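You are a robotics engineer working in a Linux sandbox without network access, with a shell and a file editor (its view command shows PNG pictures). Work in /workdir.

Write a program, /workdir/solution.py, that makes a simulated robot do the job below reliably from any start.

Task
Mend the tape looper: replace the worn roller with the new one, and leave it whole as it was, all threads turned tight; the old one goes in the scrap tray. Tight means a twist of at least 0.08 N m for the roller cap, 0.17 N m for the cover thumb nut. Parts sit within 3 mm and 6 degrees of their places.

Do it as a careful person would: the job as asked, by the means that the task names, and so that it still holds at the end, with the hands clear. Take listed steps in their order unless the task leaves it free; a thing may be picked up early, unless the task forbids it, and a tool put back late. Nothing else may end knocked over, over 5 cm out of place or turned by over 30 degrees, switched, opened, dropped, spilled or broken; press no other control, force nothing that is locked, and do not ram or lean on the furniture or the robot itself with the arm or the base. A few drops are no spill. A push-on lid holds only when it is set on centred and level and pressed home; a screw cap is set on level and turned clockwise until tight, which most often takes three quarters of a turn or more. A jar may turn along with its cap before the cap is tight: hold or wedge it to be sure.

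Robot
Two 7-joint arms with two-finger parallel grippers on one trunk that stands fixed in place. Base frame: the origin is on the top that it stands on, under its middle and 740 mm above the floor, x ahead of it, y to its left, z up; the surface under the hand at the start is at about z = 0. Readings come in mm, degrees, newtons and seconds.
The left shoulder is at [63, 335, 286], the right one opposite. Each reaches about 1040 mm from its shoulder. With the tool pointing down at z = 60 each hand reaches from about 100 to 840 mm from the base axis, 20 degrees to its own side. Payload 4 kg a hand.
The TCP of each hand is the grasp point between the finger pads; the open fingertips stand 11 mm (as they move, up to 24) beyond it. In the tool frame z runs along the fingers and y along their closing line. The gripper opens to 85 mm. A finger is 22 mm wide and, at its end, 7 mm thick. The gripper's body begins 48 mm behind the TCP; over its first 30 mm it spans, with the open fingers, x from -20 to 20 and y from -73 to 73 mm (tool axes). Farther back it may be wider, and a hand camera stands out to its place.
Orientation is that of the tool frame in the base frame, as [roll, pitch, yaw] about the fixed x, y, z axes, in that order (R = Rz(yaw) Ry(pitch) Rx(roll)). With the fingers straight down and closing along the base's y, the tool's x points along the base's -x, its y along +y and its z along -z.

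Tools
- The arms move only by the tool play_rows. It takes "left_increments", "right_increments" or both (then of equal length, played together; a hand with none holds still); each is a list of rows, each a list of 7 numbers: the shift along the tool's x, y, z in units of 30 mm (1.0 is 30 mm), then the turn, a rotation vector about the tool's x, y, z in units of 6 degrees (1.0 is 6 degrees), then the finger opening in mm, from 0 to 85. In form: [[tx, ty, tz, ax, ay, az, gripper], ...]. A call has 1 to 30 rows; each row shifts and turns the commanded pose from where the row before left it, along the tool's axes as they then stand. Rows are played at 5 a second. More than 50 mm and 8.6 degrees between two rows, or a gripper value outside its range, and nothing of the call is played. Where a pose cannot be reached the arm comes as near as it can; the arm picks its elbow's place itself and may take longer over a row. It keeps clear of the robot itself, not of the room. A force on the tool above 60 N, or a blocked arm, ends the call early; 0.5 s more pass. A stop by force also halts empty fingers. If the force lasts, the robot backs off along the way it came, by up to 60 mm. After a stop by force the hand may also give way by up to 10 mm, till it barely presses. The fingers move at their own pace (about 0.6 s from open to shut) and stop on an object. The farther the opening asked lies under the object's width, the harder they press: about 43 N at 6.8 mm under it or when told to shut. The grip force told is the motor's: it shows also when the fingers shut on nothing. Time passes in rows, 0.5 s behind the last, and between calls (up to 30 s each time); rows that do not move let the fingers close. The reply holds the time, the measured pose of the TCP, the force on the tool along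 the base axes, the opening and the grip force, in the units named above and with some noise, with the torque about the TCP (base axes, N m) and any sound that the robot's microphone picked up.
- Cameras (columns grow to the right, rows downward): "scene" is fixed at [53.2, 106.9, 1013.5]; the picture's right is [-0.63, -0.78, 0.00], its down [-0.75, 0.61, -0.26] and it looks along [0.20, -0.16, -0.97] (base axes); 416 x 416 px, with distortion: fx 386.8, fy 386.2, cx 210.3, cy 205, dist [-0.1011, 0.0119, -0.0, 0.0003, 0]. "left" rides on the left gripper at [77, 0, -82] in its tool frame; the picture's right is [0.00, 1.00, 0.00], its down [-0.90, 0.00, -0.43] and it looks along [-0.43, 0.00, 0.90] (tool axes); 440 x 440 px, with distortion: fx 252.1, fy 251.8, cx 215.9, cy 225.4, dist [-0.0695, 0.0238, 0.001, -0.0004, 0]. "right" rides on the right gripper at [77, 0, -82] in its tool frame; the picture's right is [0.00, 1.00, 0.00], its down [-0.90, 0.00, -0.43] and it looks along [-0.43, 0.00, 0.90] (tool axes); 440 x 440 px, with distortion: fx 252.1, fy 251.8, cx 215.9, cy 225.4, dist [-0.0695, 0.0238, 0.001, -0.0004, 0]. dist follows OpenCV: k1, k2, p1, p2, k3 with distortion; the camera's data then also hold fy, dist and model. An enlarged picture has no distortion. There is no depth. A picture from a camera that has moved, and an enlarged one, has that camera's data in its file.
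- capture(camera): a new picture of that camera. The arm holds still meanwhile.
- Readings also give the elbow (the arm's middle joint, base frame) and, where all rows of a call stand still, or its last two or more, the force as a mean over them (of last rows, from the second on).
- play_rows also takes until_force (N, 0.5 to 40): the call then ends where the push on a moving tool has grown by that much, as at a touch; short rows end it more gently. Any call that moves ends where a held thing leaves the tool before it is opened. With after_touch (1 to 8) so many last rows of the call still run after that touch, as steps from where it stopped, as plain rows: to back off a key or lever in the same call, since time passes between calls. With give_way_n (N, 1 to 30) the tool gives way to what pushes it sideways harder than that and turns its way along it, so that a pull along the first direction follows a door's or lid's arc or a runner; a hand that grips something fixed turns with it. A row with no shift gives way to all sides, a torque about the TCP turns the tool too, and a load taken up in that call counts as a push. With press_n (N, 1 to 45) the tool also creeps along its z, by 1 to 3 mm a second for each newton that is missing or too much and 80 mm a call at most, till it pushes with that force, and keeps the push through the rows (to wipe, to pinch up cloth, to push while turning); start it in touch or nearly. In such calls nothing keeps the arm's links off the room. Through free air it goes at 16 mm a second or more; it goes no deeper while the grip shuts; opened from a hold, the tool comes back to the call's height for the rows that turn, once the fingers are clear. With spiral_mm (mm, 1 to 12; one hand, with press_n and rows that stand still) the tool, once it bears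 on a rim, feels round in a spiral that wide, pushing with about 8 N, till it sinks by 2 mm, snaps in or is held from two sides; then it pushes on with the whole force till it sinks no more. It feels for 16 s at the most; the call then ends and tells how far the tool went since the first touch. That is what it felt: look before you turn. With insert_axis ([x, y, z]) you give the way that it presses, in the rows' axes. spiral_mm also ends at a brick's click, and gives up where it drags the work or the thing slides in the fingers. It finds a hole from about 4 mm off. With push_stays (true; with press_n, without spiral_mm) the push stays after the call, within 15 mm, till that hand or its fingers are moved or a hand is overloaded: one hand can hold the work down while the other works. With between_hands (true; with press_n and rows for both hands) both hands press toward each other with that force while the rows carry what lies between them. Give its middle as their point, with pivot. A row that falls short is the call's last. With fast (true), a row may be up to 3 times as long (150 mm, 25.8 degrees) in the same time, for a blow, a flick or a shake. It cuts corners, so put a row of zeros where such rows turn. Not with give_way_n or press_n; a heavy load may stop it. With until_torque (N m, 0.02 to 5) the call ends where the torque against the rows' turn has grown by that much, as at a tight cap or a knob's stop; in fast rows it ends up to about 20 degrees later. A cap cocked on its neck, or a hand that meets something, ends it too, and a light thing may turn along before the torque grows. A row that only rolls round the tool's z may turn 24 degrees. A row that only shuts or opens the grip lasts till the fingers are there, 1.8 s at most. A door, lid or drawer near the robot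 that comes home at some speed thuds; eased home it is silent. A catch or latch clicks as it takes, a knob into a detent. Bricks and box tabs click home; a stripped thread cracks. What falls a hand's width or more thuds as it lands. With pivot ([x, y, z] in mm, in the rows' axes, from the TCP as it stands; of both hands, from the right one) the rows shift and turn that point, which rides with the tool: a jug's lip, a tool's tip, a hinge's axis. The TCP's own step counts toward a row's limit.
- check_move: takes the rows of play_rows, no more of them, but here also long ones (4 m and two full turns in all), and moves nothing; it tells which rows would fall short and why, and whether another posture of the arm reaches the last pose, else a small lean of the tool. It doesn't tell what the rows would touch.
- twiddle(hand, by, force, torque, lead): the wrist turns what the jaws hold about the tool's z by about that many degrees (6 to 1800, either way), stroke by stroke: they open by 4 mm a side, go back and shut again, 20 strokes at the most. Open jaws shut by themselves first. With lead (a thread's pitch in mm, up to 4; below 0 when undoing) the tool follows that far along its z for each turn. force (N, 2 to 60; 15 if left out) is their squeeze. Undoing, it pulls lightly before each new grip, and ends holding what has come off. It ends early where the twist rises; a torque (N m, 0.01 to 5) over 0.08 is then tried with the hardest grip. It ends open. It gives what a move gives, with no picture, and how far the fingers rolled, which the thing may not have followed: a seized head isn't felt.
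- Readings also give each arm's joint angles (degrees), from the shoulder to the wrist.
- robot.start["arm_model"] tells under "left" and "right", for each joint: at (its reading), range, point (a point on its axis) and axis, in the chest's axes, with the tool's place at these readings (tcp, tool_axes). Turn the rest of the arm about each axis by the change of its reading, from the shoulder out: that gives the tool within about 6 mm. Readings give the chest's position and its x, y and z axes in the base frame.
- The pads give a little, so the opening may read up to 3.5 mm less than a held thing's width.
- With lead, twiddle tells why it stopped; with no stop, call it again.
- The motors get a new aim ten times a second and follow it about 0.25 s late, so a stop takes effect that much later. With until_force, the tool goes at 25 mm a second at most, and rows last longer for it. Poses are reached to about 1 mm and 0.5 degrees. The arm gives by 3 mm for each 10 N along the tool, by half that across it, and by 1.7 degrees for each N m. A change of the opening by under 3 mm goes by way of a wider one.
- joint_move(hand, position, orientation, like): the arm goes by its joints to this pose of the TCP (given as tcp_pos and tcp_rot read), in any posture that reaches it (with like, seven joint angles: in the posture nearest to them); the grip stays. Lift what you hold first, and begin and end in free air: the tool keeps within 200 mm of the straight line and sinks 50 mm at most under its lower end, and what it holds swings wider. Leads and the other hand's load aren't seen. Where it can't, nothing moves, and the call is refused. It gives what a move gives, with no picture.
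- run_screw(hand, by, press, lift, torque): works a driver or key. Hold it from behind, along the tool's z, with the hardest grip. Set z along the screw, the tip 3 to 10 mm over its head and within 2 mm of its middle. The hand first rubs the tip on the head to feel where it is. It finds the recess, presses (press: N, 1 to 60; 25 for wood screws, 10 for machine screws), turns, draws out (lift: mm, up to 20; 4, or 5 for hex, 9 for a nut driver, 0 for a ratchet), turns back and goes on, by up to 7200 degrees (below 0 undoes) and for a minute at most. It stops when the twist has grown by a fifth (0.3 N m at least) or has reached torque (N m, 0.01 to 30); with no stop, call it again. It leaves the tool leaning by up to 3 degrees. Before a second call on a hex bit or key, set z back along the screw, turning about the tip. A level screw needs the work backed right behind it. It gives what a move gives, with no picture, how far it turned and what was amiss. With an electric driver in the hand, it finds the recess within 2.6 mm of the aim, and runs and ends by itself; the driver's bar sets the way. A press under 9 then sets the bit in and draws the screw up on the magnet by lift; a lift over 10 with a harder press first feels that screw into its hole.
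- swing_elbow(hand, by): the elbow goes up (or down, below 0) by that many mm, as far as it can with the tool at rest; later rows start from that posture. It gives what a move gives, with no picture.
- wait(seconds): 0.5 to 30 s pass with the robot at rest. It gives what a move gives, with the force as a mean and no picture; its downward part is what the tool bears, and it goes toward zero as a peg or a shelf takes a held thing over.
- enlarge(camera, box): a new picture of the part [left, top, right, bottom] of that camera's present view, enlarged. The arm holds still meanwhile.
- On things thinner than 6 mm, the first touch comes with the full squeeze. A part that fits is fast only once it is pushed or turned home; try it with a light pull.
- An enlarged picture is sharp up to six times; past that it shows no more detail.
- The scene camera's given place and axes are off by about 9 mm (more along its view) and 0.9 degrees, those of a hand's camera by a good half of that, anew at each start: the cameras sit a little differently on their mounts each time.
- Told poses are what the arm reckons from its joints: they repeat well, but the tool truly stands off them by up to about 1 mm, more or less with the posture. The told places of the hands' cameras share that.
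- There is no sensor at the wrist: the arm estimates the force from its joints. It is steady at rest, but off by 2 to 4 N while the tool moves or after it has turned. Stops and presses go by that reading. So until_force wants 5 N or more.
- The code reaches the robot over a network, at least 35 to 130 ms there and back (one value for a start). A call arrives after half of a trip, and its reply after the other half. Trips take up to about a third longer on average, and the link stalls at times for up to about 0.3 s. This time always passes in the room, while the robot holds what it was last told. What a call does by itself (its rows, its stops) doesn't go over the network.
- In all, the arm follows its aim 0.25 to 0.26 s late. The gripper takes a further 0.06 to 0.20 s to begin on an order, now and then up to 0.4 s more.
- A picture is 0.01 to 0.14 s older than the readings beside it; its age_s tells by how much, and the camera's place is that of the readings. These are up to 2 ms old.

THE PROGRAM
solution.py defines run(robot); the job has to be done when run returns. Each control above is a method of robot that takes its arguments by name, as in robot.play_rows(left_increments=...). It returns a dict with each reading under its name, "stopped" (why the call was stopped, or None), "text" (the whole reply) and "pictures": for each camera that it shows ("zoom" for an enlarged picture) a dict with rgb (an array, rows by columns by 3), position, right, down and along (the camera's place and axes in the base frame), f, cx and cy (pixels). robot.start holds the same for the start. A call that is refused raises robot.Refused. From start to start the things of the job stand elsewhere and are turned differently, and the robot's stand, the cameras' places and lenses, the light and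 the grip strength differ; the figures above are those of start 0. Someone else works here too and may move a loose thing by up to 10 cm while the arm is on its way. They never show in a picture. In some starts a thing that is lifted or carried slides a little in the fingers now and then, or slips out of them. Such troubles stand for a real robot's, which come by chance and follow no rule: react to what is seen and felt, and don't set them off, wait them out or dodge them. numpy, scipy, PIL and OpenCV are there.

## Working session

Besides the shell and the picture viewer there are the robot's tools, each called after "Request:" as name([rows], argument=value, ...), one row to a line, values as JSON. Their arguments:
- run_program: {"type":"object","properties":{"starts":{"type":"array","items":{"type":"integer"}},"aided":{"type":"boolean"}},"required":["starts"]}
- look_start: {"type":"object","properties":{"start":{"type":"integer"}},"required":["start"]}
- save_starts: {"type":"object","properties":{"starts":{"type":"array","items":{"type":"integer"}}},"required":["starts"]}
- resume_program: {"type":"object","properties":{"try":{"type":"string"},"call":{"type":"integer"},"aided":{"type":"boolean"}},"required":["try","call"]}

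Start 0 reads:
time: 0.0
left_tcp_pos: [323.0, 192.8, 386.4]
left_tcp_rot: [180.0, 0.1, 180.0]
left_force: [0.0, 0.0, 0.0]
left_wrist_torque: [0.0, 0.0, 0.0]
left_opening: 85.1
left_grip_force: 0.0
left_joint angles: [28.8, -2.5, 1.4, 94.3, 0.1, 88.1, 152.6]
left_elbow: [46.8, 343.0, 706.0]
right_tcp_pos: [351.8, -132.9, 379.9]
right_tcp_rot: [-180.0, -0.1, 179.9]
right_force: [0.0, 0.0, 0.0]
right_wrist_torque: [0.0, 0.0, 0.0]
right_opening: 85.1
right_grip_force: 0.0
right_joint angles: [8.2, 6.8, -29.4, 86.7, 3.3, 87.4, 142.4]
right_elbow: [106.7, -329.1, 703.8]
chest position: [-0.1, -0.1, 285.8]
chest axes: [[1.0, 0.0, 0.0], [0.0, 1.0, 0.0], [0.0, 0.0, 1.0]]
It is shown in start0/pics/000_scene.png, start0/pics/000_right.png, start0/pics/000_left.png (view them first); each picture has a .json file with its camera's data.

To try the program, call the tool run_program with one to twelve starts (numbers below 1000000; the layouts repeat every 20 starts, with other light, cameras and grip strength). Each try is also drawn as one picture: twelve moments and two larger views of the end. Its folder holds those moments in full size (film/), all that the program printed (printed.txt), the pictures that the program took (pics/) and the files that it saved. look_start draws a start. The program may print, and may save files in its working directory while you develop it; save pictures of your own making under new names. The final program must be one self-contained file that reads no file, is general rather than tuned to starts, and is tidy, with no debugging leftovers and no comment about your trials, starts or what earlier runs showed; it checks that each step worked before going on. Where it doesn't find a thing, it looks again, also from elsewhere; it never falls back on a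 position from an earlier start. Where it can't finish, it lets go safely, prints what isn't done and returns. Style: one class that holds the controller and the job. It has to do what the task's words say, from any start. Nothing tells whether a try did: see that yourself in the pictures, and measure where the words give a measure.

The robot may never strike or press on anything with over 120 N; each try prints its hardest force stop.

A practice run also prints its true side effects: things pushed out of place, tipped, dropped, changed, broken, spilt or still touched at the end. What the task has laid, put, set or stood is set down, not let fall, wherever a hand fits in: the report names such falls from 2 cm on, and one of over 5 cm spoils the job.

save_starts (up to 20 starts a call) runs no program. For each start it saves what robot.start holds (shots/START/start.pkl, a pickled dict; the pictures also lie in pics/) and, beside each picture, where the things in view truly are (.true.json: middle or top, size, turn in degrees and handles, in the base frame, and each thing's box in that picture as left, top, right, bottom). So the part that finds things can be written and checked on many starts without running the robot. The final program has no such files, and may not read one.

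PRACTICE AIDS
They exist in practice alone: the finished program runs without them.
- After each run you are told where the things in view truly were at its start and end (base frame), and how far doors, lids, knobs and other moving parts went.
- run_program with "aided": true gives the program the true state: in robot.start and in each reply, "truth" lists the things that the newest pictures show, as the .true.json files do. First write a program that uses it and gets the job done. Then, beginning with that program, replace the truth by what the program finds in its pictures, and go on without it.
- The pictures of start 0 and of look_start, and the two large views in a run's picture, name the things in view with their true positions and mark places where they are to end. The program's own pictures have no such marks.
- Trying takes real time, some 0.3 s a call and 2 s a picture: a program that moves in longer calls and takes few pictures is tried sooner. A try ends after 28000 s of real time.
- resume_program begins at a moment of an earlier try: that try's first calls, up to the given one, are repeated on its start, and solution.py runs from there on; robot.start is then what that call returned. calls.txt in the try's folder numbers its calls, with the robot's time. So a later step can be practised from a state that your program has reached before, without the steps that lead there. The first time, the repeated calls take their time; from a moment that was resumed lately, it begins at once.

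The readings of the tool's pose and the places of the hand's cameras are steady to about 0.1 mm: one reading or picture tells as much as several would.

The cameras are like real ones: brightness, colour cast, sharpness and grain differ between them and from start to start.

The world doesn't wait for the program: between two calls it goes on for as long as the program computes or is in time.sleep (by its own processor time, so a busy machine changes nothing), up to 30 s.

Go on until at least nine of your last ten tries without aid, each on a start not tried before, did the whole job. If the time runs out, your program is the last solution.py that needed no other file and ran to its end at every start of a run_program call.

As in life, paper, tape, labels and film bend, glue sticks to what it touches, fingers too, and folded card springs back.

```bash
cd /workdir; ls -laR . | head -50; cat start0/pics/*.json; nproc; python3 -V
```

```text
.:
total 16
drwxr-xr-x  4 agent agent 4096 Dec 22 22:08 .
drwxr-xr-x 22 root  root  4096 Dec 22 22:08 ..
drwxr-xr-x  2 agent agent 4096 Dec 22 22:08 pics
drwxr-xr-x  3 agent agent 4096 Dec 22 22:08 start0

./pics:
total 8
drwxr-xr-x 2 agent agent 4096 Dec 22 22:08 .
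drwxr-xr-x 4 agent agent 4096 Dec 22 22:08 ..

./start0:
total 12
drwxr-xr-x 3 agent agent 4096 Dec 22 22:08 .
drwxr-xr-x 4 agent agent 4096 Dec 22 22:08 ..
drwxr-xr-x 2 agent agent 4096 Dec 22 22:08 pics

./start0/pics:
total 768
drwxr-xr-x 2 agent agent   4096 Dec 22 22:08 .
drwxr-xr-x 3 agent agent   4096 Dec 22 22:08 ..
-rw-r--r-- 1 agent agent    272 Jan  1  1970 000_left.json
-rw-r--r-- 1 agent agent 245075 Jan  1  1970 000_left.png
-rw-r--r-- 1 agent agent    273 Jan  1  1970 000_right.json
-rw-r--r-- 1 agent agent 237018 Jan  1  1970 000_right.png
-rw-r--r-- 1 agent agent    271 Jan  1  1970 000_scene.json
-rw-r--r-- 1 agent agent 279218 Jan  1  1970 000_scene.png
{"position": [245.6, 193.8, 467.5], "right": [0.0009, 1.0, -0.0009], "down": [0.9023, -0.0005, 0.4312], "along": [0.4312, -0.0013, -0.9023], "f": 252.1, "cx": 215.9, "cy": 225.4, "fy": 251.8, "dist": [-0.0695, 0.0238, 0.001, -0.0004, 0], "model": "radial", "age_s": 0.036}{"position": [275.7, -132.9, 463.6], "right": [0.0024, 1.0, -0.0015], "down": [0.9035, -0.0015, 0.4286], "along": [0.4286, -0.0024, -0.9035], "f": 252.1, "cx": 215.9, "cy": 225.4, "fy": 251.8, "dist": [-0.0695, 0.0238, 0.001, -0.0004, 0], "model": "radial", "age_s": 0.039}{"position": [53.2, 106.9, 1013.5], "right": [-0.6284, -0.7779, 0.0], "down": [-0.7516, 0.6071, -0.2578], "along": [0.2006, -0.162, -0.9662], "f": 386.8, "cx": 210.3, "cy": 205.0, "fy": 386.2, "dist": [-0.1011, 0.0119, -0.0, 0.0003, 0], "model": "radial", "age_s": 0.037}2
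Python 3.13.15
```

View /workdir/start0/pics/000_scene.png

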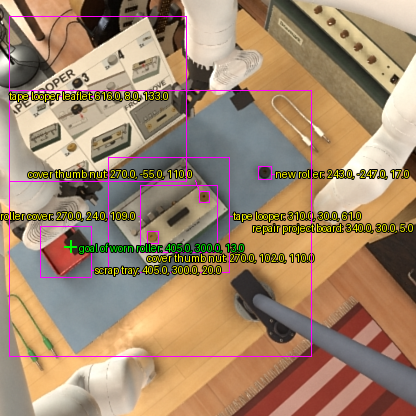

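View /workdir/start0/pics/000_right.png

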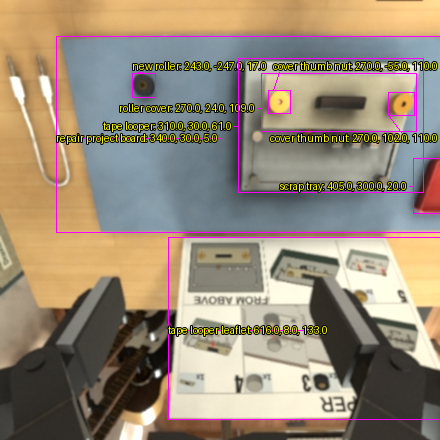

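View /workdir/start0/pics/000_left.png

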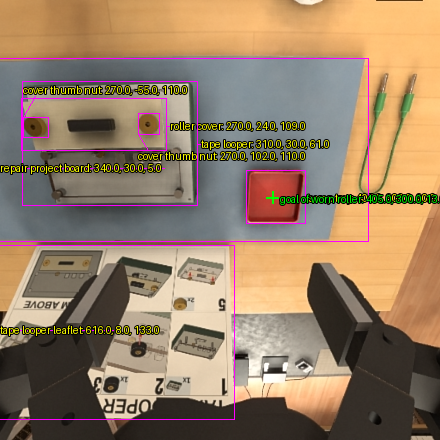

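Request:
save_starts(starts=[0,1,2,3,4,5,6,7,8,9,10,11,12,13,14,15,16,17,18,19])

```text
shots/0: start.pkl, pics/000_scene.true.json, pics/000_right.true.json, pics/000_left.true.json
shots/1: start.pkl, pics/000_scene.true.json, pics/000_right.true.json, pics/000_left.true.json
shots/2: start.pkl, pics/000_scene.true.json, pics/000_right.true.json, pics/000_left.true.json
shots/3: start.pkl, pics/000_scene.true.json, pics/000_right.true.json, pics/000_left.true.json
shots/4: start.pkl, pics/000_scene.true.json, pics/000_right.true.json, pics/000_left.true.json
shots/5: start.pkl, pics/000_scene.true.json, pics/000_right.true.json, pics/000_left.true.json
shots/6: start.pkl, pics/000_scene.true.json, pics/000_right.true.json, pics/000_left.true.json
shots/7: start.pkl, pics/000_scene.true.json, pics/000_right.true.json, pics/000_left.true.json
shots/8: start.pkl, pics/000_scene.true.json, pics/000_right.true.json, pics/000_left.true.json
shots/9: start.pkl, pics/000_scene.true.json, pics/000_right.true.json, pics/000_left.true.json
shots/10: start.pkl, pics/000_scene.true.json, pics/000_right.true.json, pics/000_left.true.json
shots/11: start.pkl, pics/000_scene.true.json, pics/000_right.true.json, pics/000_left.true.json
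shots/12: start.pkl, pics/000_scene.true.json, pics/000_right.true.json, pics/000_left.true.json
shots/13: start.pkl, pics/000_scene.true.json, pics/000_right.true.json, pics/000_left.true.json
shots/14: start.pkl, pics/000_scene.true.json, pics/000_right.true.json, pics/000_left.true.json
shots/15: start.pkl, pics/000_scene.true.json, pics/000_right.true.json, pics/000_left.true.json
shots/16: start.pkl, pics/000_scene.true.json, pics/000_right.true.json, pics/000_left.true.json
shots/17: start.pkl, pics/000_scene.true.json, pics/000_right.true.json, pics/000_left.true.json
shots/18: start.pkl, pics/000_scene.true.json, pics/000_right.true.json, pics/000_left.true.json
shots/19: start.pkl, pics/000_scene.true.json, pics/000_right.true.json, pics/000_left.true.json
```

```bash
cd /workdir; ls -R shots | head -30; cat shots/0/pics/*scene*.true.json
```

```text
shots:
0
1
10
11
12
13
14
15
16
17
18
19
2
3
4
5
6
7
8
9

shots/0:
pics
start.pkl

shots/0/pics:
000_left.json
000_left.png
000_left.true.json
{"time_s": 0.0, "things": [{"name": "new roller", "centre": [243.0, -247.0, 17.0], "size": [32.0, 31.0, 15.0], "yaw": -175.0, "tilt": 0, "foot_top_z": [9.0, 24.0], "box": [258, 166, 271, 179]}, {"name": "roller cover", "centre": [270.0, 24.0, 109.0], "size": [191.0, 64.0, 22.0], "yaw": -90.0, "tilt": 0, "foot_top_z": [98.0, 120.0], "box": [140, 185, 217, 252]}, {"name": "cover thumb nut", "centre": [270.0, 102.0, 110.0], "size": [25.0, 25.0, 16.0], "yaw": -90.0, "tilt": 0, "foot_top_z": [102.0, 118.0], "box": [147, 231, 158, 243]}, {"name": "cover thumb nut", "centre": [270.0, -55.0, 110.0], "size": [25.0, 25.0, 16.0], "yaw": -90.0, "tilt": 0, "foot_top_z": [102.0, 118.0], "box": [199, 191, 209, 202]}, {"name": "scrap tray", "top": [405.0, 300.0, 13.0], "size": [88.0, 88.0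], "yaw": -90.0}, {"name": "tape looper", "centre": [310.0, 30.0, 61.0], "size": [250.0, 190.0, 104.0], "yaw": -90.0, "tilt": 0, "foot_top_z": [9.0, 113.0], "box": [108, 157, 229, 272]}, {"name": "scrap tray", "centre": [405.0, 300.0, 20.0], "size": [100.0, 100.0, 22.0], "yaw": -90.0, "tilt": 0, "foot_top_z": [9.0, 31.0], "box": [40, 226, 91, 277]}, {"name": "repair project board", "centre": [340.0, 30.0, 5.0], "size": [800.0, 330.0, 9.0], "yaw": -90.0, "tilt": 0, "foot_top_z": [0.0, 9.0], "box": [9, 90, 311, 356]}, {"name": "tape looper leaflet", "centre": [616.0, 8.0, 133.0], "size": [420.0, 193.0, 265.0], "yaw": -90.0, "tilt": 0, "foot_top_z": [0.0, 265.0], "box": [9, 16, 186, 181]}]}
```

```bash
cd /workdir; cat > /tmp/a.py <<'E'
import json,pickle,numpy as np
from PIL import Image
ims=[]
for s in range(20):
    d=pickle.load(open(f'shots/{s}/start.pkl','rb'))
    seen={}
    for c in ['scene','left','right']:
        for t in json.load(open(f'shots/{s}/pics/000_{c}.true.json'))['things']:
            seen.setdefault((t['name'],str(t.get('centre',t.get('top')))),[t,[]])[1].append(c[0])
    print('--',s,d['left_tcp_pos'],d['right_tcp_pos'],d['pictures']['scene']['position'],d['chest position'])
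    for k,(t,c) in seen.items(): print('   ',k,t['size'],t['yaw'],t.get('foot_top_z'),''.join(c))
    ims.append(d['pictures']['scene']['rgb'])
Image.fromarray(np.vstack([np.hstack(ims[i*5:i*5+5]) for i in range(4)])).save('/tmp/all.png')
for k,v in d.items():
    if k!='pictures': print(k,v)
print({k:v for k,v in d['pictures']['left'].items() if k!='rgb'})
E
python3 /tmp/a.py
```

```text
-- 0 [323.0, 192.8, 386.4] [351.8, -132.9, 379.9] [  53.2  106.9 1013.5] [-0.1, -0.1, 285.8]
    ('new roller', '[243.0, -247.0, 17.0]') [32.0, 31.0, 15.0] -175.0 [9.0, 24.0] slr
    ('roller cover', '[270.0, 24.0, 109.0]') [191.0, 64.0, 22.0] -90.0 [98.0, 120.0] slr
    ('cover thumb nut', '[270.0, 102.0, 110.0]') [25.0, 25.0, 16.0] -90.0 [102.0, 118.0] slr
    ('cover thumb nut', '[270.0, -55.0, 110.0]') [25.0, 25.0, 16.0] -90.0 [102.0, 118.0] slr
    ('scrap tray', '[405.0, 300.0, 13.0]') [88.0, 88.0] -90.0 None slr
    ('tape looper', '[310.0, 30.0, 61.0]') [250.0, 190.0, 104.0] -90.0 [9.0, 113.0] slr
    ('scrap tray', '[405.0, 300.0, 20.0]') [100.0, 100.0, 22.0] -90.0 [9.0, 31.0] slr
    ('repair project board', '[340.0, 30.0, 5.0]') [800.0, 330.0, 9.0] -90.0 [0.0, 9.0] slr
    ('tape looper leaflet', '[616.0, 8.0, 133.0]') [420.0, 193.0, 265.0] -90.0 [0.0, 265.0] slr
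-- 1 [465.0, 281.0, 350.7] [441.9, -127.2, 327.8] [ 102.2   32.4 1015.9] [0.1, 0.1, 285.6]
    ('new roller', '[320.0, -253.0, 17.0]') [32.0, 31.0, 15.0] 24.0 [9.0, 24.0] slr
    ('roller cover', '[270.0, 23.0, 109.0]') [191.0, 64.0, 22.0] -90.0 [98.0, 120.0] slr
    ('cover thumb nut', '[270.0, 102.0, 110.0]') [25.0, 25.0, 16.0] -90.0 [102.0, 118.0] slr
    ('cover thumb nut', '[270.0, -55.0, 110.0]') [25.0, 25.0, 16.0] -90.0 [102.0, 118.0] slr
    ('scrap tray', '[405.0, 300.0, 13.0]') [88.0, 88.0] -90.0 None slr
    ('tape looper leaflet', '[613.0, 30.0, 133.0]') [420.0, 193.0, 265.0] -90.0 [0.0, 265.0] slr
    ('scrap tray', '[405.0, 300.0, 20.0]') [100.0, 100.0, 22.0] -90.0 [9.0, 31.0] slr
    ('tape looper', '[310.0, 30.0, 61.0]') [250.0, 190.0, 104.0] -90.0 [9.0, 113.0] slr
    ('repair project board', '[340.0, 30.0, 5.0]') [800.0, 330.0, 9.0] -90.0 [0.0, 9.0] slr
-- 2 [445.8, 113.2, 299.1] [456.0, -295.9, 301.3] [  87.4  145.8 1013.3] [0.1, -0.1, 285.8]
    ('new roller', '[194.0, -261.0, 17.0]') [32.0, 31.0, 15.0] -152.0 [9.0, 24.0] slr
    ('roller cover', '[270.0, -27.0, 109.0]') [191.0, 64.0, 22.0] -90.0 [98.0, 120.0] slr
    ('cover thumb nut', '[270.0, 52.0, 110.0]') [25.0, 25.0, 16.0] -90.0 [102.0, 118.0] slr
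    ('cover thumb nut', '[270.0, -105.0, 110.0]') [25.0, 25.0, 16.0] -90.0 [102.0, 118.0] slr
    ('scrap tray', '[405.0, 250.0, 13.0]') [88.0, 88.0] -90.0 None slr
    ('tape looper leaflet', '[613.0, -20.0, 133.0]') [420.0, 193.0, 265.0] -90.0 [0.0, 265.0] slr
    ('scrap tray', '[405.0, 250.0, 20.0]') [100.0, 100.0, 22.0] -90.0 [9.0, 31.0] slr
    ('tape looper', '[310.0, -20.0, 61.0]') [250.0, 190.0, 104.0] -90.0 [9.0, 113.0] slr
    ('repair project board', '[340.0, -20.0, 5.0]') [800.0, 330.0, 9.0] -90.0 [0.0, 9.0] slr
-- 3 [431.9, 414.4, 342.4] [375.6, -27.6, 306.6] [ -51.1   43.6 1025.6] [0.0, 0.0, 285.8]
    ('new roller', '[139.0, -146.0, 17.0]') [32.0, 31.0, 15.0] 134.0 [9.0, 24.0] slr
    ('roller cover', '[220.0, 73.0, 109.0]') [191.0, 64.0, 22.0] -90.0 [98.0, 120.0] slr
    ('cover thumb nut', '[220.0, 152.0, 110.0]') [25.0, 25.0, 16.0] -90.0 [102.0, 118.0] slr
    ('cover thumb nut', '[220.0, -5.0, 110.0]') [25.0, 25.0, 16.0] -90.0 [102.0, 118.0] slr
    ('scrap tray', '[355.0, 350.0, 13.0]') [88.0, 88.0] -90.0 None slr
    ('tape looper leaflet', '[563.0, 80.0, 133.0]') [420.0, 193.0, 265.0] -90.0 [0.0, 265.0] slr
    ('tape looper', '[260.0, 80.0, 61.0]') [250.0, 190.0, 104.0] -90.0 [9.0, 113.0] slr
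    ('repair project board', '[290.0, 80.0, 5.0]') [800.0, 330.0, 9.0] -90.0 [0.0, 9.0] slr
    ('scrap tray', '[355.0, 350.0, 20.0]') [100.0, 100.0, 22.0] -90.0 [9.0, 31.0] slr
-- 4 [358.0, 116.0, 394.1] [346.4, -147.3, 389.2] [ 27.  163.7 962.1] [-0.1, 0.2, 285.9]
    ('new roller', '[327.0, -201.0, 17.0]') [32.0, 31.0, 15.0] 136.0 [9.0, 24.0] slr
    ('roller cover', '[220.0, -27.0, 109.0]') [191.0, 64.0, 22.0] -90.0 [98.0, 120.0] slr
    ('cover thumb nut', '[220.0, 52.0, 110.0]') [25.0, 25.0, 16.0] -90.0 [102.0, 118.0] slr
    ('cover thumb nut', '[220.0, -105.0, 110.0]') [25.0, 25.0, 16.0] -90.0 [102.0, 118.0] slr
    ('scrap tray', '[355.0, 250.0, 13.0]') [88.0, 88.0] -90.0 None slr
    ('tape looper', '[260.0, -20.0, 61.0]') [250.0, 190.0, 104.0] -90.0 [9.0, 113.0] slr
    ('tape looper leaflet', '[572.0, 24.0, 133.0]') [420.0, 193.0, 265.0] -91.0 [0.0, 265.0] slr
    ('scrap tray', '[355.0, 250.0, 20.0]') [100.0, 100.0, 22.0] -90.0 [9.0, 31.0] slr
    ('repair project board', '[290.0, -20.0, 5.0]') [800.0, 330.0, 9.0] -90.0 [0.0, 9.0] slr
-- 5 [438.7, 138.2, 314.1] [419.8, -187.8, 379.4] [-32.2 220.8 942.6] [0.1, -0.0, 285.8]
    ('new roller', '[299.0, -225.0, 17.0]') [32.0, 31.0, 15.0] -49.0 [9.0, 24.0] slr
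    ('roller cover', '[220.0, -27.0, 109.0]') [191.0, 64.0, 22.0] -90.0 [98.0, 120.0] slr
    ('cover thumb nut', '[220.0, 52.0, 110.0]') [25.0, 25.0, 16.0] -90.0 [102.0, 118.0] slr
    ('cover thumb nut', '[220.0, -105.0, 110.0]') [25.0, 25.0, 16.0] -90.0 [102.0, 118.0] slr
    ('scrap tray', '[355.0, 250.0, 13.0]') [88.0, 88.0] -90.0 None slr
    ('tape looper leaflet', '[563.0, -20.0, 133.0]') [420.0, 193.0, 265.0] -90.0 [0.0, 265.0] slr
    ('scrap tray', '[355.0, 250.0, 20.0]') [100.0, 100.0, 22.0] -90.0 [9.0, 31.0] slr
    ('tape looper', '[260.0, -20.0, 61.0]') [250.0, 190.0, 104.0] -90.0 [9.0, 113.0] slr
    ('repair project board', '[290.0, -20.0, 5.0]') [800.0, 330.0, 9.0] -90.0 [0.0, 9.0] slr
-- 6 [444.0, 314.4, 379.6] [374.2, -45.5, 313.5] [111.1 345.6 961.7] [-0.2, 0.0, 285.7]
    ('new roller', '[289.0, -159.0, 17.0]') [32.0, 31.0, 15.0] -144.0 [9.0, 24.0] slr
    ('roller cover', '[270.0, 73.0, 109.0]') [191.0, 64.0, 22.0] -90.0 [98.0, 120.0] slr
    ('cover thumb nut', '[270.0, 152.0, 110.0]') [25.0, 25.0, 16.0] -90.0 [102.0, 118.0] slr
    ('cover thumb nut', '[270.0, -5.0, 110.0]') [25.0, 25.0, 16.0] -90.0 [102.0, 118.0] slr
    ('scrap tray', '[405.0, 350.0, 13.0]') [88.0, 88.0] -90.0 None slr
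    ('tape looper', '[310.0, 80.0, 61.0]') [250.0, 190.0, 104.0] -90.0 [9.0, 113.0] slr
    ('repair project board', '[340.0, 80.0, 5.0]') [800.0, 330.0, 9.0] -90.0 [0.0, 9.0] slr
    ('tape looper leaflet', '[617.0, 72.0, 133.0]') [420.0, 193.0, 265.0] -89.0 [0.0, 265.0] slr
    ('scrap tray', '[405.0, 350.0, 20.0]') [100.0, 100.0, 22.0] -90.0 [9.0, 31.0] slr
-- 7 [366.4, 85.9, 384.4] [410.5, -207.1, 309.0] [-49.7 204.4 956. ] [-0.1, 0.1, 285.7]
    ('new roller', '[189.0, -242.0, 17.0]') [32.0, 31.0, 15.0] 137.0 [9.0, 24.0] slr
    ('roller cover', '[220.0, -27.0, 109.0]') [191.0, 64.0, 22.0] -90.0 [98.0, 120.0] slr
    ('cover thumb nut', '[220.0, 52.0, 110.0]') [25.0, 25.0, 16.0] -90.0 [102.0, 118.0] slr
    ('cover thumb nut', '[220.0, -105.0, 110.0]') [25.0, 25.0, 16.0] -90.0 [102.0, 118.0] slr
    ('scrap tray', '[355.0, 250.0, 13.0]') [88.0, 88.0] -90.0 None slr
    ('tape looper leaflet', '[570.0, -10.0, 133.0]') [420.0, 193.0, 265.0] -91.0 [0.0, 265.0] slr
    ('tape looper', '[260.0, -20.0, 61.0]') [250.0, 190.0, 104.0] -90.0 [9.0, 113.0] slr
    ('repair project board', '[290.0, -20.0, 5.0]') [800.0, 330.0, 9.0] -90.0 [0.0, 9.0] slr
    ('scrap tray', '[355.0, 250.0, 20.0]') [100.0, 100.0, 22.0] -90.0 [9.0, 31.0] slr
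-- 8 [357.3, 117.3, 390.8] [472.8, -269.2, 330.0] [  77.3 -159.  1025.4] [-0.0, -0.0, 285.8]
    ('new roller', '[170.0, -157.0, 15.0]') [32.0, 31.0, 15.0] -29.0 [-3.0, 32.0] slr
    ('roller cover', '[270.0, -77.0, 109.0]') [191.0, 64.0, 22.0] -90.0 [98.0, 120.0] slr
    ('cover thumb nut', '[270.0, 2.0, 110.0]') [25.0, 25.0, 16.0] -90.0 [102.0, 118.0] slr
    ('cover thumb nut', '[270.0, -155.0, 110.0]') [25.0, 25.0, 16.0] -90.0 [102.0, 118.0] slr
    ('scrap tray', '[405.0, 200.0, 13.0]') [88.0, 88.0] -90.0 None slr
    ('tape looper leaflet', '[613.0, -70.0, 133.0]') [420.0, 193.0, 265.0] -90.0 [0.0, 265.0] slr
    ('scrap tray', '[405.0, 200.0, 20.0]') [100.0, 100.0, 22.0] -90.0 [9.0, 31.0] slr
    ('tape looper', '[310.0, -70.0, 61.0]') [250.0, 190.0, 104.0] -90.0 [9.0, 113.0] slr
    ('repair project board', '[340.0, -70.0, 5.0]') [800.0, 330.0, 9.0] -90.0 [0.0, 9.0] slr
-- 9 [366.3, 85.3, 338.5] [474.0, -265.9, 341.4] [  64.5 -177.7  999.2] [0.0, 0.1, 285.7]
    ('new roller', '[246.0, -297.0, 17.0]') [32.0, 31.0, 15.0] 106.0 [9.0, 24.0] slr
    ('roller cover', '[220.0, -27.0, 109.0]') [191.0, 64.0, 22.0] -90.0 [98.0, 120.0] slr
    ('cover thumb nut', '[220.0, 52.0, 110.0]') [25.0, 25.0, 16.0] -90.0 [102.0, 118.0] slr
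    ('cover thumb nut', '[220.0, -105.0, 110.0]') [25.0, 25.0, 16.0] -90.0 [102.0, 118.0] slr
    ('scrap tray', '[355.0, 250.0, 13.0]') [88.0, 88.0] -90.0 None slr
    ('tape looper leaflet', '[569.0, 22.0, 133.0]') [420.0, 193.0, 265.0] -89.0 [0.0, 265.0] slr
    ('tape looper', '[260.0, -20.0, 61.0]') [250.0, 190.0, 104.0] -90.0 [9.0, 113.0] slr
    ('repair project board', '[290.0, -20.0, 5.0]') [800.0, 330.0, 9.0] -90.0 [0.0, 9.0] slr
    ('scrap tray', '[355.0, 250.0, 20.0]') [100.0, 100.0, 22.0] -90.0 [9.0, 31.0] slr
-- 10 [406.9, 215.2, 363.5] [368.3, -74.9, 405.8] [ 85.2 -68.5 991.4] [-0.1, -0.0, 285.8]
    ('new roller', '[274.0, -130.0, 17.0]') [32.0, 31.0, 15.0] 124.0 [9.0, 24.0] slr
    ('roller cover', '[220.0, 23.0, 109.0]') [191.0, 64.0, 22.0] -90.0 [98.0, 120.0] slr
    ('cover thumb nut', '[220.0, 102.0, 110.0]') [25.0, 25.0, 16.0] -90.0 [102.0, 118.0] slr
    ('cover thumb nut', '[220.0, -55.0, 110.0]') [25.0, 25.0, 16.0] -90.0 [102.0, 118.0] slr
    ('scrap tray', '[355.0, 300.0, 13.0]') [88.0, 88.0] -90.0 None slr
    ('scrap tray', '[355.0, 300.0, 20.0]') [100.0, 100.0, 22.0] -90.0 [9.0, 31.0] slr
    ('tape looper leaflet', '[570.0, 34.0, 133.0]') [420.0, 193.0, 265.0] -90.0 [0.0, 265.0] slr
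    ('tape looper', '[260.0, 30.0, 61.0]') [250.0, 190.0, 104.0] -90.0 [9.0, 113.0] slr
    ('repair project board', '[290.0, 30.0, 5.0]') [800.0, 330.0, 9.0] -90.0 [0.0, 9.0] slr
-- 11 [393.6, 237.9, 328.7] [364.1, -94.2, 356.8] [-103.4  247.4 1337.8] [-0.2, 0.2, 285.8]
    ('new roller', '[182.0, -155.0, 17.0]') [32.0, 31.0, 15.0] -56.0 [9.0, 24.0] slr
    ('roller cover', '[270.0, 23.0, 109.0]') [191.0, 64.0, 22.0] -90.0 [98.0, 120.0] slr
    ('cover thumb nut', '[270.0, 102.0, 110.0]') [25.0, 25.0, 16.0] -90.0 [102.0, 118.0] slr
    ('cover thumb nut', '[270.0, -55.0, 110.0]') [25.0, 25.0, 16.0] -90.0 [102.0, 118.0] slr
    ('scrap tray', '[405.0, 300.0, 13.0]') [88.0, 88.0] -90.0 None slr
    ('scrap tray', '[405.0, 300.0, 20.0]') [100.0, 100.0, 22.0] -90.0 [9.0, 31.0] slr
    ('tape looper', '[310.0, 30.0, 61.0]') [250.0, 190.0, 104.0] -90.0 [9.0, 113.0] slr
    ('repair project board', '[340.0, 30.0, 5.0]') [800.0, 330.0, 9.0] -90.0 [0.0, 9.0] slr
    ('tape looper leaflet', '[613.0, 30.0, 133.0]') [420.0, 193.0, 265.0] -90.0 [0.0, 265.0] slr
-- 12 [364.0, 97.0, 372.1] [487.2, -240.9, 314.3] [  8.8 -47.6 989. ] [0.1, 0.1, 285.9]
    ('new roller', '[281.0, -227.0, 17.0]') [32.0, 31.0, 15.0] 160.0 [9.0, 24.0] slr
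    ('roller cover', '[220.0, -27.0, 109.0]') [191.0, 64.0, 22.0] -90.0 [98.0, 120.0] slr
    ('cover thumb nut', '[220.0, 52.0, 110.0]') [25.0, 25.0, 16.0] -90.0 [102.0, 118.0] slr
    ('cover thumb nut', '[220.0, -105.0, 110.0]') [25.0, 25.0, 16.0] -90.0 [102.0, 118.0] slr
    ('scrap tray', '[355.0, 250.0, 13.0]') [88.0, 88.0] -90.0 None slr
    ('tape looper leaflet', '[563.0, -20.0, 133.0]') [420.0, 193.0, 265.0] -90.0 [0.0, 265.0] slr
    ('tape looper', '[260.0, -20.0, 61.0]') [250.0, 190.0, 104.0] -90.0 [9.0, 113.0] slr
    ('scrap tray', '[355.0, 250.0, 20.0]') [100.0, 100.0, 22.0] -90.0 [9.0, 31.0] slr
    ('repair project board', '[290.0, -20.0, 5.0]') [800.0, 330.0, 9.0] -90.0 [0.0, 9.0] slr
-- 13 [442.2, 125.5, 299.2] [323.1, -192.8, 395.4] [-67.9  98.1 960.1] [0.2, 0.1, 285.7]
    ('new roller', '[286.0, -261.0, 17.0]') [32.0, 31.0, 15.0] -141.0 [9.0, 24.0] slr
    ('roller cover', '[220.0, -27.0, 109.0]') [191.0, 64.0, 22.0] -90.0 [98.0, 120.0] slr
    ('cover thumb nut', '[220.0, 52.0, 110.0]') [25.0, 25.0, 16.0] -90.0 [102.0, 118.0] slr
    ('cover thumb nut', '[220.0, -105.0, 110.0]') [25.0, 25.0, 16.0] -90.0 [102.0, 118.0] slr
    ('scrap tray', '[355.0, 250.0, 13.0]') [88.0, 88.0] -90.0 None slr
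    ('tape looper leaflet', '[572.0, -50.0, 133.0]') [420.0, 193.0, 265.0] -89.0 [0.0, 265.0] slr
    ('scrap tray', '[355.0, 250.0, 20.0]') [100.0, 100.0, 22.0] -90.0 [9.0, 31.0] slr
    ('tape looper', '[260.0, -20.0, 61.0]') [250.0, 190.0, 104.0] -90.0 [9.0, 113.0] slr
    ('repair project board', '[290.0, -20.0, 5.0]') [800.0, 330.0, 9.0] -90.0 [0.0, 9.0] slr
-- 14 [443.9, 120.1, 318.7] [417.9, -192.3, 320.4] [ 50.1 -92.  985. ] [0.1, -0.0, 285.7]
    ('new roller', '[325.0, -204.0, 17.0]') [32.0, 31.0, 15.0] -115.0 [9.0, 24.0] slr
    ('roller cover', '[220.0, -26.0, 109.0]') [191.0, 64.0, 22.0] -90.0 [98.0, 120.0] slr
    ('cover thumb nut', '[220.0, 52.0, 110.0]') [25.0, 25.0, 16.0] -90.0 [102.0, 118.0] slr
    ('cover thumb nut', '[220.0, -105.0, 110.0]') [25.0, 25.0, 16.0] -90.0 [102.0, 118.0] slr
    ('scrap tray', '[355.0, 250.0, 13.0]') [88.0, 88.0] -90.0 None slr
    ('tape looper leaflet', '[568.0, -13.0, 133.0]') [420.0, 193.0, 265.0] -89.0 [0.0, 265.0] slr
    ('scrap tray', '[355.0, 250.0, 20.0]') [100.0, 100.0, 22.0] -90.0 [9.0, 31.0] slr
    ('tape looper', '[260.0, -20.0, 61.0]') [250.0, 190.0, 104.0] -90.0 [9.0, 113.0] slr
    ('repair project board', '[290.0, -20.0, 5.0]') [800.0, 330.0, 9.0] -90.0 [0.0, 9.0] slr
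-- 15 [369.2, 72.1, 405.6] [470.4, -393.1, 373.3] [ 106.8   -5.3 1056.9] [0.2, 0.0, 285.8]
    ('new roller', '[221.0, -327.0, 17.0]') [32.0, 31.0, 15.0] 76.0 [9.0, 24.0] slr
    ('roller cover', '[270.0, -76.0, 109.0]') [191.0, 64.0, 22.0] -90.0 [98.0, 120.0] slr
    ('cover thumb nut', '[270.0, 2.0, 110.0]') [25.0, 25.0, 16.0] -90.0 [102.0, 118.0] slr
    ('cover thumb nut', '[270.0, -155.0, 110.0]') [25.0, 25.0, 16.0] -90.0 [102.0, 118.0] slr
    ('scrap tray', '[405.0, 200.0, 13.0]') [88.0, 88.0] -90.0 None slr
    ('tape looper', '[310.0, -70.0, 61.0]') [250.0, 190.0, 104.0] -90.0 [9.0, 113.0] slr
    ('scrap tray', '[405.0, 200.0, 20.0]') [100.0, 100.0, 22.0] -90.0 [9.0, 31.0] slr
    ('repair project board', '[340.0, -70.0, 5.0]') [800.0, 330.0, 9.0] -90.0 [0.0, 9.0] slr
    ('tape looper leaflet', '[624.0, -100.0, 133.0]') [420.0, 193.0, 265.0] -90.0 [0.0, 265.0] slr
-- 16 [441.7, 127.9, 332.0] [328.3, -183.7, 398.0] [ -53.1  119.4 1000.2] [-0.0, -0.1, 285.7]
    ('new roller', '[181.0, -91.0, 17.0]') [32.0, 31.0, 15.0] -94.0 [9.0, 24.0] slr
    ('roller cover', '[270.0, -77.0, 109.0]') [191.0, 64.0, 22.0] -90.0 [98.0, 120.0] slr
    ('cover thumb nut', '[270.0, 2.0, 110.0]') [25.0, 25.0, 16.0] -90.0 [102.0, 118.0] slr
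    ('cover thumb nut', '[270.0, -155.0, 110.0]') [25.0, 25.0, 16.0] -90.0 [102.0, 118.0] slr
    ('scrap tray', '[405.0, 200.0, 13.0]') [88.0, 88.0] -90.0 None slr
    ('scrap tray', '[405.0, 200.0, 20.0]') [100.0, 100.0, 22.0] -90.0 [9.0, 31.0] slr
    ('tape looper leaflet', '[617.0, -37.0, 133.0]') [420.0, 193.0, 265.0] -90.0 [0.0, 265.0] slr
    ('tape looper', '[310.0, -70.0, 61.0]') [250.0, 190.0, 104.0] -90.0 [9.0, 113.0] slr
    ('repair project board', '[340.0, -70.0, 5.0]') [800.0, 330.0, 9.0] -90.0 [0.0, 9.0] slr
-- 17 [442.9, 123.1, 306.7] [412.4, -203.9, 389.2] [ 21.   83.9 987.3] [0.1, -0.0, 285.8]
    ('new roller', '[263.0, -211.0, 17.0]') [32.0, 31.0, 15.0] -17.0 [9.0, 24.0] slr
    ('roller cover', '[220.0, -27.0, 109.0]') [191.0, 64.0, 22.0] -90.0 [98.0, 120.0] slr
    ('cover thumb nut', '[220.0, 52.0, 110.0]') [25.0, 25.0, 16.0] -90.0 [102.0, 118.0] slr
    ('cover thumb nut', '[220.0, -105.0, 110.0]') [25.0, 25.0, 16.0] -90.0 [102.0, 118.0] slr
    ('scrap tray', '[355.0, 250.0, 13.0]') [88.0, 88.0] -90.0 None slr
    ('tape looper leaflet', '[563.0, -20.0, 133.0]') [420.0, 193.0, 265.0] -90.0 [0.0, 265.0] slr
    ('scrap tray', '[355.0, 250.0, 20.0]') [100.0, 100.0, 22.0] -90.0 [9.0, 31.0] slr
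    ('tape looper', '[260.0, -20.0, 61.0]') [250.0, 190.0, 104.0] -90.0 [9.0, 113.0] slr
    ('repair project board', '[290.0, -20.0, 5.0]') [800.0, 330.0, 9.0] -90.0 [0.0, 9.0] slr
-- 18 [444.0, 119.6, 305.5] [425.7, -173.6, 341.5] [  65.7  -58.8 1025.6] [-0.2, 0.0, 285.7]
    ('new roller', '[148.0, -244.0, 17.0]') [32.0, 31.0, 15.0] -11.0 [9.0, 24.0] slr
    ('roller cover', '[220.0, -27.0, 109.0]') [191.0, 64.0, 22.0] -90.0 [98.0, 120.0] slr
    ('cover thumb nut', '[220.0, 52.0, 110.0]') [25.0, 25.0, 16.0] -90.0 [102.0, 118.0] slr
    ('cover thumb nut', '[220.0, -105.0, 110.0]') [25.0, 25.0, 16.0] -90.0 [102.0, 118.0] slr
    ('scrap tray', '[355.0, 250.0, 13.0]') [88.0, 88.0] -90.0 None slr
    ('tape looper leaflet', '[563.0, -20.0, 133.0]') [420.0, 193.0, 265.0] -90.0 [0.0, 265.0] slr
    ('scrap tray', '[355.0, 250.0, 20.0]') [100.0, 100.0, 22.0] -90.0 [9.0, 31.0] slr
    ('tape looper', '[260.0, -20.0, 61.0]') [250.0, 190.0, 104.0] -90.0 [9.0, 113.0] slr
    ('repair project board', '[290.0, -20.0, 5.0]') [800.0, 330.0, 9.0] -90.0 [0.0, 9.0] slr
-- 19 [365.1, 90.5, 401.7] [416.4, -196.0, 381.8] [ 58.4 101.6 983.7] [0.1, 0.1, 285.8]
    ('new roller', '[262.0, -230.0, 17.0]') [32.0, 31.0, 15.0] -109.0 [9.0, 24.0] slr
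    ('roller cover', '[220.0, -26.0, 109.0]') [191.0, 64.0, 22.0] -90.0 [98.0, 120.0] slr
    ('cover thumb nut', '[220.0, 52.0, 110.0]') [25.0, 25.0, 16.0] -90.0 [102.0, 118.0] slr
    ('cover thumb nut', '[220.0, -105.0, 110.0]') [25.0, 25.0, 16.0] -90.0 [102.0, 118.0] slr
    ('scrap tray', '[355.0, 250.0, 13.0]') [88.0, 88.0] -90.0 None slr
    ('tape looper leaflet', '[570.0, -6.0, 133.0]') [420.0, 193.0, 265.0] -89.0 [0.0, 265.0] slr
    ('tape looper', '[260.0, -20.0, 61.0]') [250.0, 190.0, 104.0] -90.0 [9.0, 113.0] slr
    ('scrap tray', '[355.0, 250.0, 20.0]') [100.0, 100.0, 22.0] -90.0 [9.0, 31.0] slr
    ('repair project board', '[290.0, -20.0, 5.0]') [800.0, 330.0, 9.0] -90.0 [0.0, 9.0] slr
stopped None
text time: 0.0
left_tcp_pos: [365.1, 90.5, 401.7]
left_tcp_rot: [-179.9, 0.0, -179.9]
left_force: [0.0, 0.0, 0.0]
left_wrist_torque: [0.0, 0.0, 0.0]
left_opening: 85.1
left_grip_force: 0.0
left_joint angles: [37.1, 10.1, -1.0, 77.9, 0.1, 92.0, 141.9]
left_elbow: [121.9, 289.9, 700.0]
right_tcp_pos: [416.4, -196.0, 381.8]
right_tcp_rot: [179.9, 0.0, 179.9]
right_force: [0.0, 0.0, 0.0]
right_wrist_torque: [0.0, 0.0, 0.0]
right_opening: 85.1
right_grip_force: 0.0
right_joint angles: [-24.8, 17.7, -62.6, 81.4, 15.6, 90.1, 143.3]
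right_elbow: [167.9, -389.0, 688.0]
chest position: [0.1, 0.1, 285.8]
chest axes: [[1.0, 0.0, 0.0], [0.0, 1.0, 0.0], [0.0, 0.0, 1.0]]
time 0.0
left_tcp_pos [365.1, 90.5, 401.7]
left_tcp_rot [-179.9, 0.0, -179.9]
left_force [0.0, 0.0, 0.0]
left_wrist_torque [0.0, 0.0, 0.0]
left_opening 85.1
left_grip_force 0.0
left_joint angles [37.1, 10.1, -1.0, 77.9, 0.1, 92.0, 141.9]
left_elbow [121.9, 289.9, 700.0]
right_tcp_pos [416.4, -196.0, 381.8]
right_tcp_rot [179.9, 0.0, 179.9]
right_force [0.0, 0.0, 0.0]
right_wrist_torque [0.0, 0.0, 0.0]
right_opening 85.1
right_grip_force 0.0
right_joint angles [-24.8, 17.7, -62.6, 81.4, 15.6, 90.1, 143.3]
right_elbow [167.9, -389.0, 688.0]
chest position [0.1, 0.1, 285.8]
chest axes [[1.0, 0.0, 0.0], [0.0, 1.0, 0.0], [0.0, 0.0, 1.0]]
arm_model {'left': {'at': [37.1, 10.1, -0.96, 77.88, 0.08, 92.01, 141.89], 'range': [[-175.0, 175.0], [-126.0, 126.0], [-175.0, 175.0], [2.0, 145.0], [-175.0, 175.0], [-117.0, 117.0], [-175.0, 175.0]], 'point': [[60.0, 330.0, -128.3], [63.2, 334.3, 0.0], [96.5, 317.1, 207.2], [122.0, 289.9, 414.3], [282.1, 156.5, 421.7], [365.4, 91.1, 425.4], [365.2, 90.8, 258.0]], 'axis': [[0.0, 0.0, -1.0], [0.6032, 0.7976, 0.0], [0.1398, -0.1058, 0.9845], [0.6162, 0.7876, -0.0029], [0.7872, -0.6157, 0.0353], [0.6162, 0.7876, -0.0016], [-0.0009, -0.0013, -1.0]], 'slides': [False, False, False, False, False, False, False], 'tcp': [365.0, 90.6, 115.9], 'tool_axes': [[-1.0, -0.0012, 0.0009], [-0.0012, 1.0, -0.0013], [-0.0009, -0.0013, -1.0]]}, 'right': {'at': [-24.79, 17.69, -62.62, 81.41, 15.58, 90.12, 143.25], 'range': [[-175.0, 175.0], [-126.0, 126.0], [-175.0, 175.0], [2.0, 145.0], [-175.0, 175.0], [-117.0, 117.0], [-175.0, 175.0]], 'point': [[60.0, -330.0, -128.3], [57.7, -334.9, 0.0], [113.1, -367.5, 200.5], [167.5, -389.4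, 402.6], [331.1, -260.2, 405.2], [416.1, -196.8, 405.6], [416.1, -196.3, 238.2]], 'axis': [[0.0, 0.0, 1.0], [0.4194, 0.9078, 0.0], [-0.2759, 0.1275, -0.9527], [-0.5751, 0.7723, 0.2699], [-0.8027, -0.5964, -0.0041], [-0.5964, 0.8027, 0.0013], [-0.0008, -0.0022, 1.0]], 'slides': [False, False, False, False, False, False, False], 'tcp': [416.2, -196.0, 96.1], 'tool_axes': [[-1.0, 0.0024, -0.0008], [0.0024, 1.0, 0.0022], [0.0008, 0.0022, -1.0]]}}
{'position': array([287.5,  90.9, 482.9]), 'right': array([-0.0019,  1.    , -0.0012]), 'down': array([0.9027, 0.0023, 0.4304]), 'along': array([ 4.304e-01, -3.000e-04, -9.027e-01]), 'f': 252.1, 'cx': 215.9, 'cy': 225.4, 'fy': 251.8, 'dist': array([-0.0695,  0.0238,  0.001 , -0.0004,  0.    ]), 'model': 'radial', 'age_s': 0.109}
```

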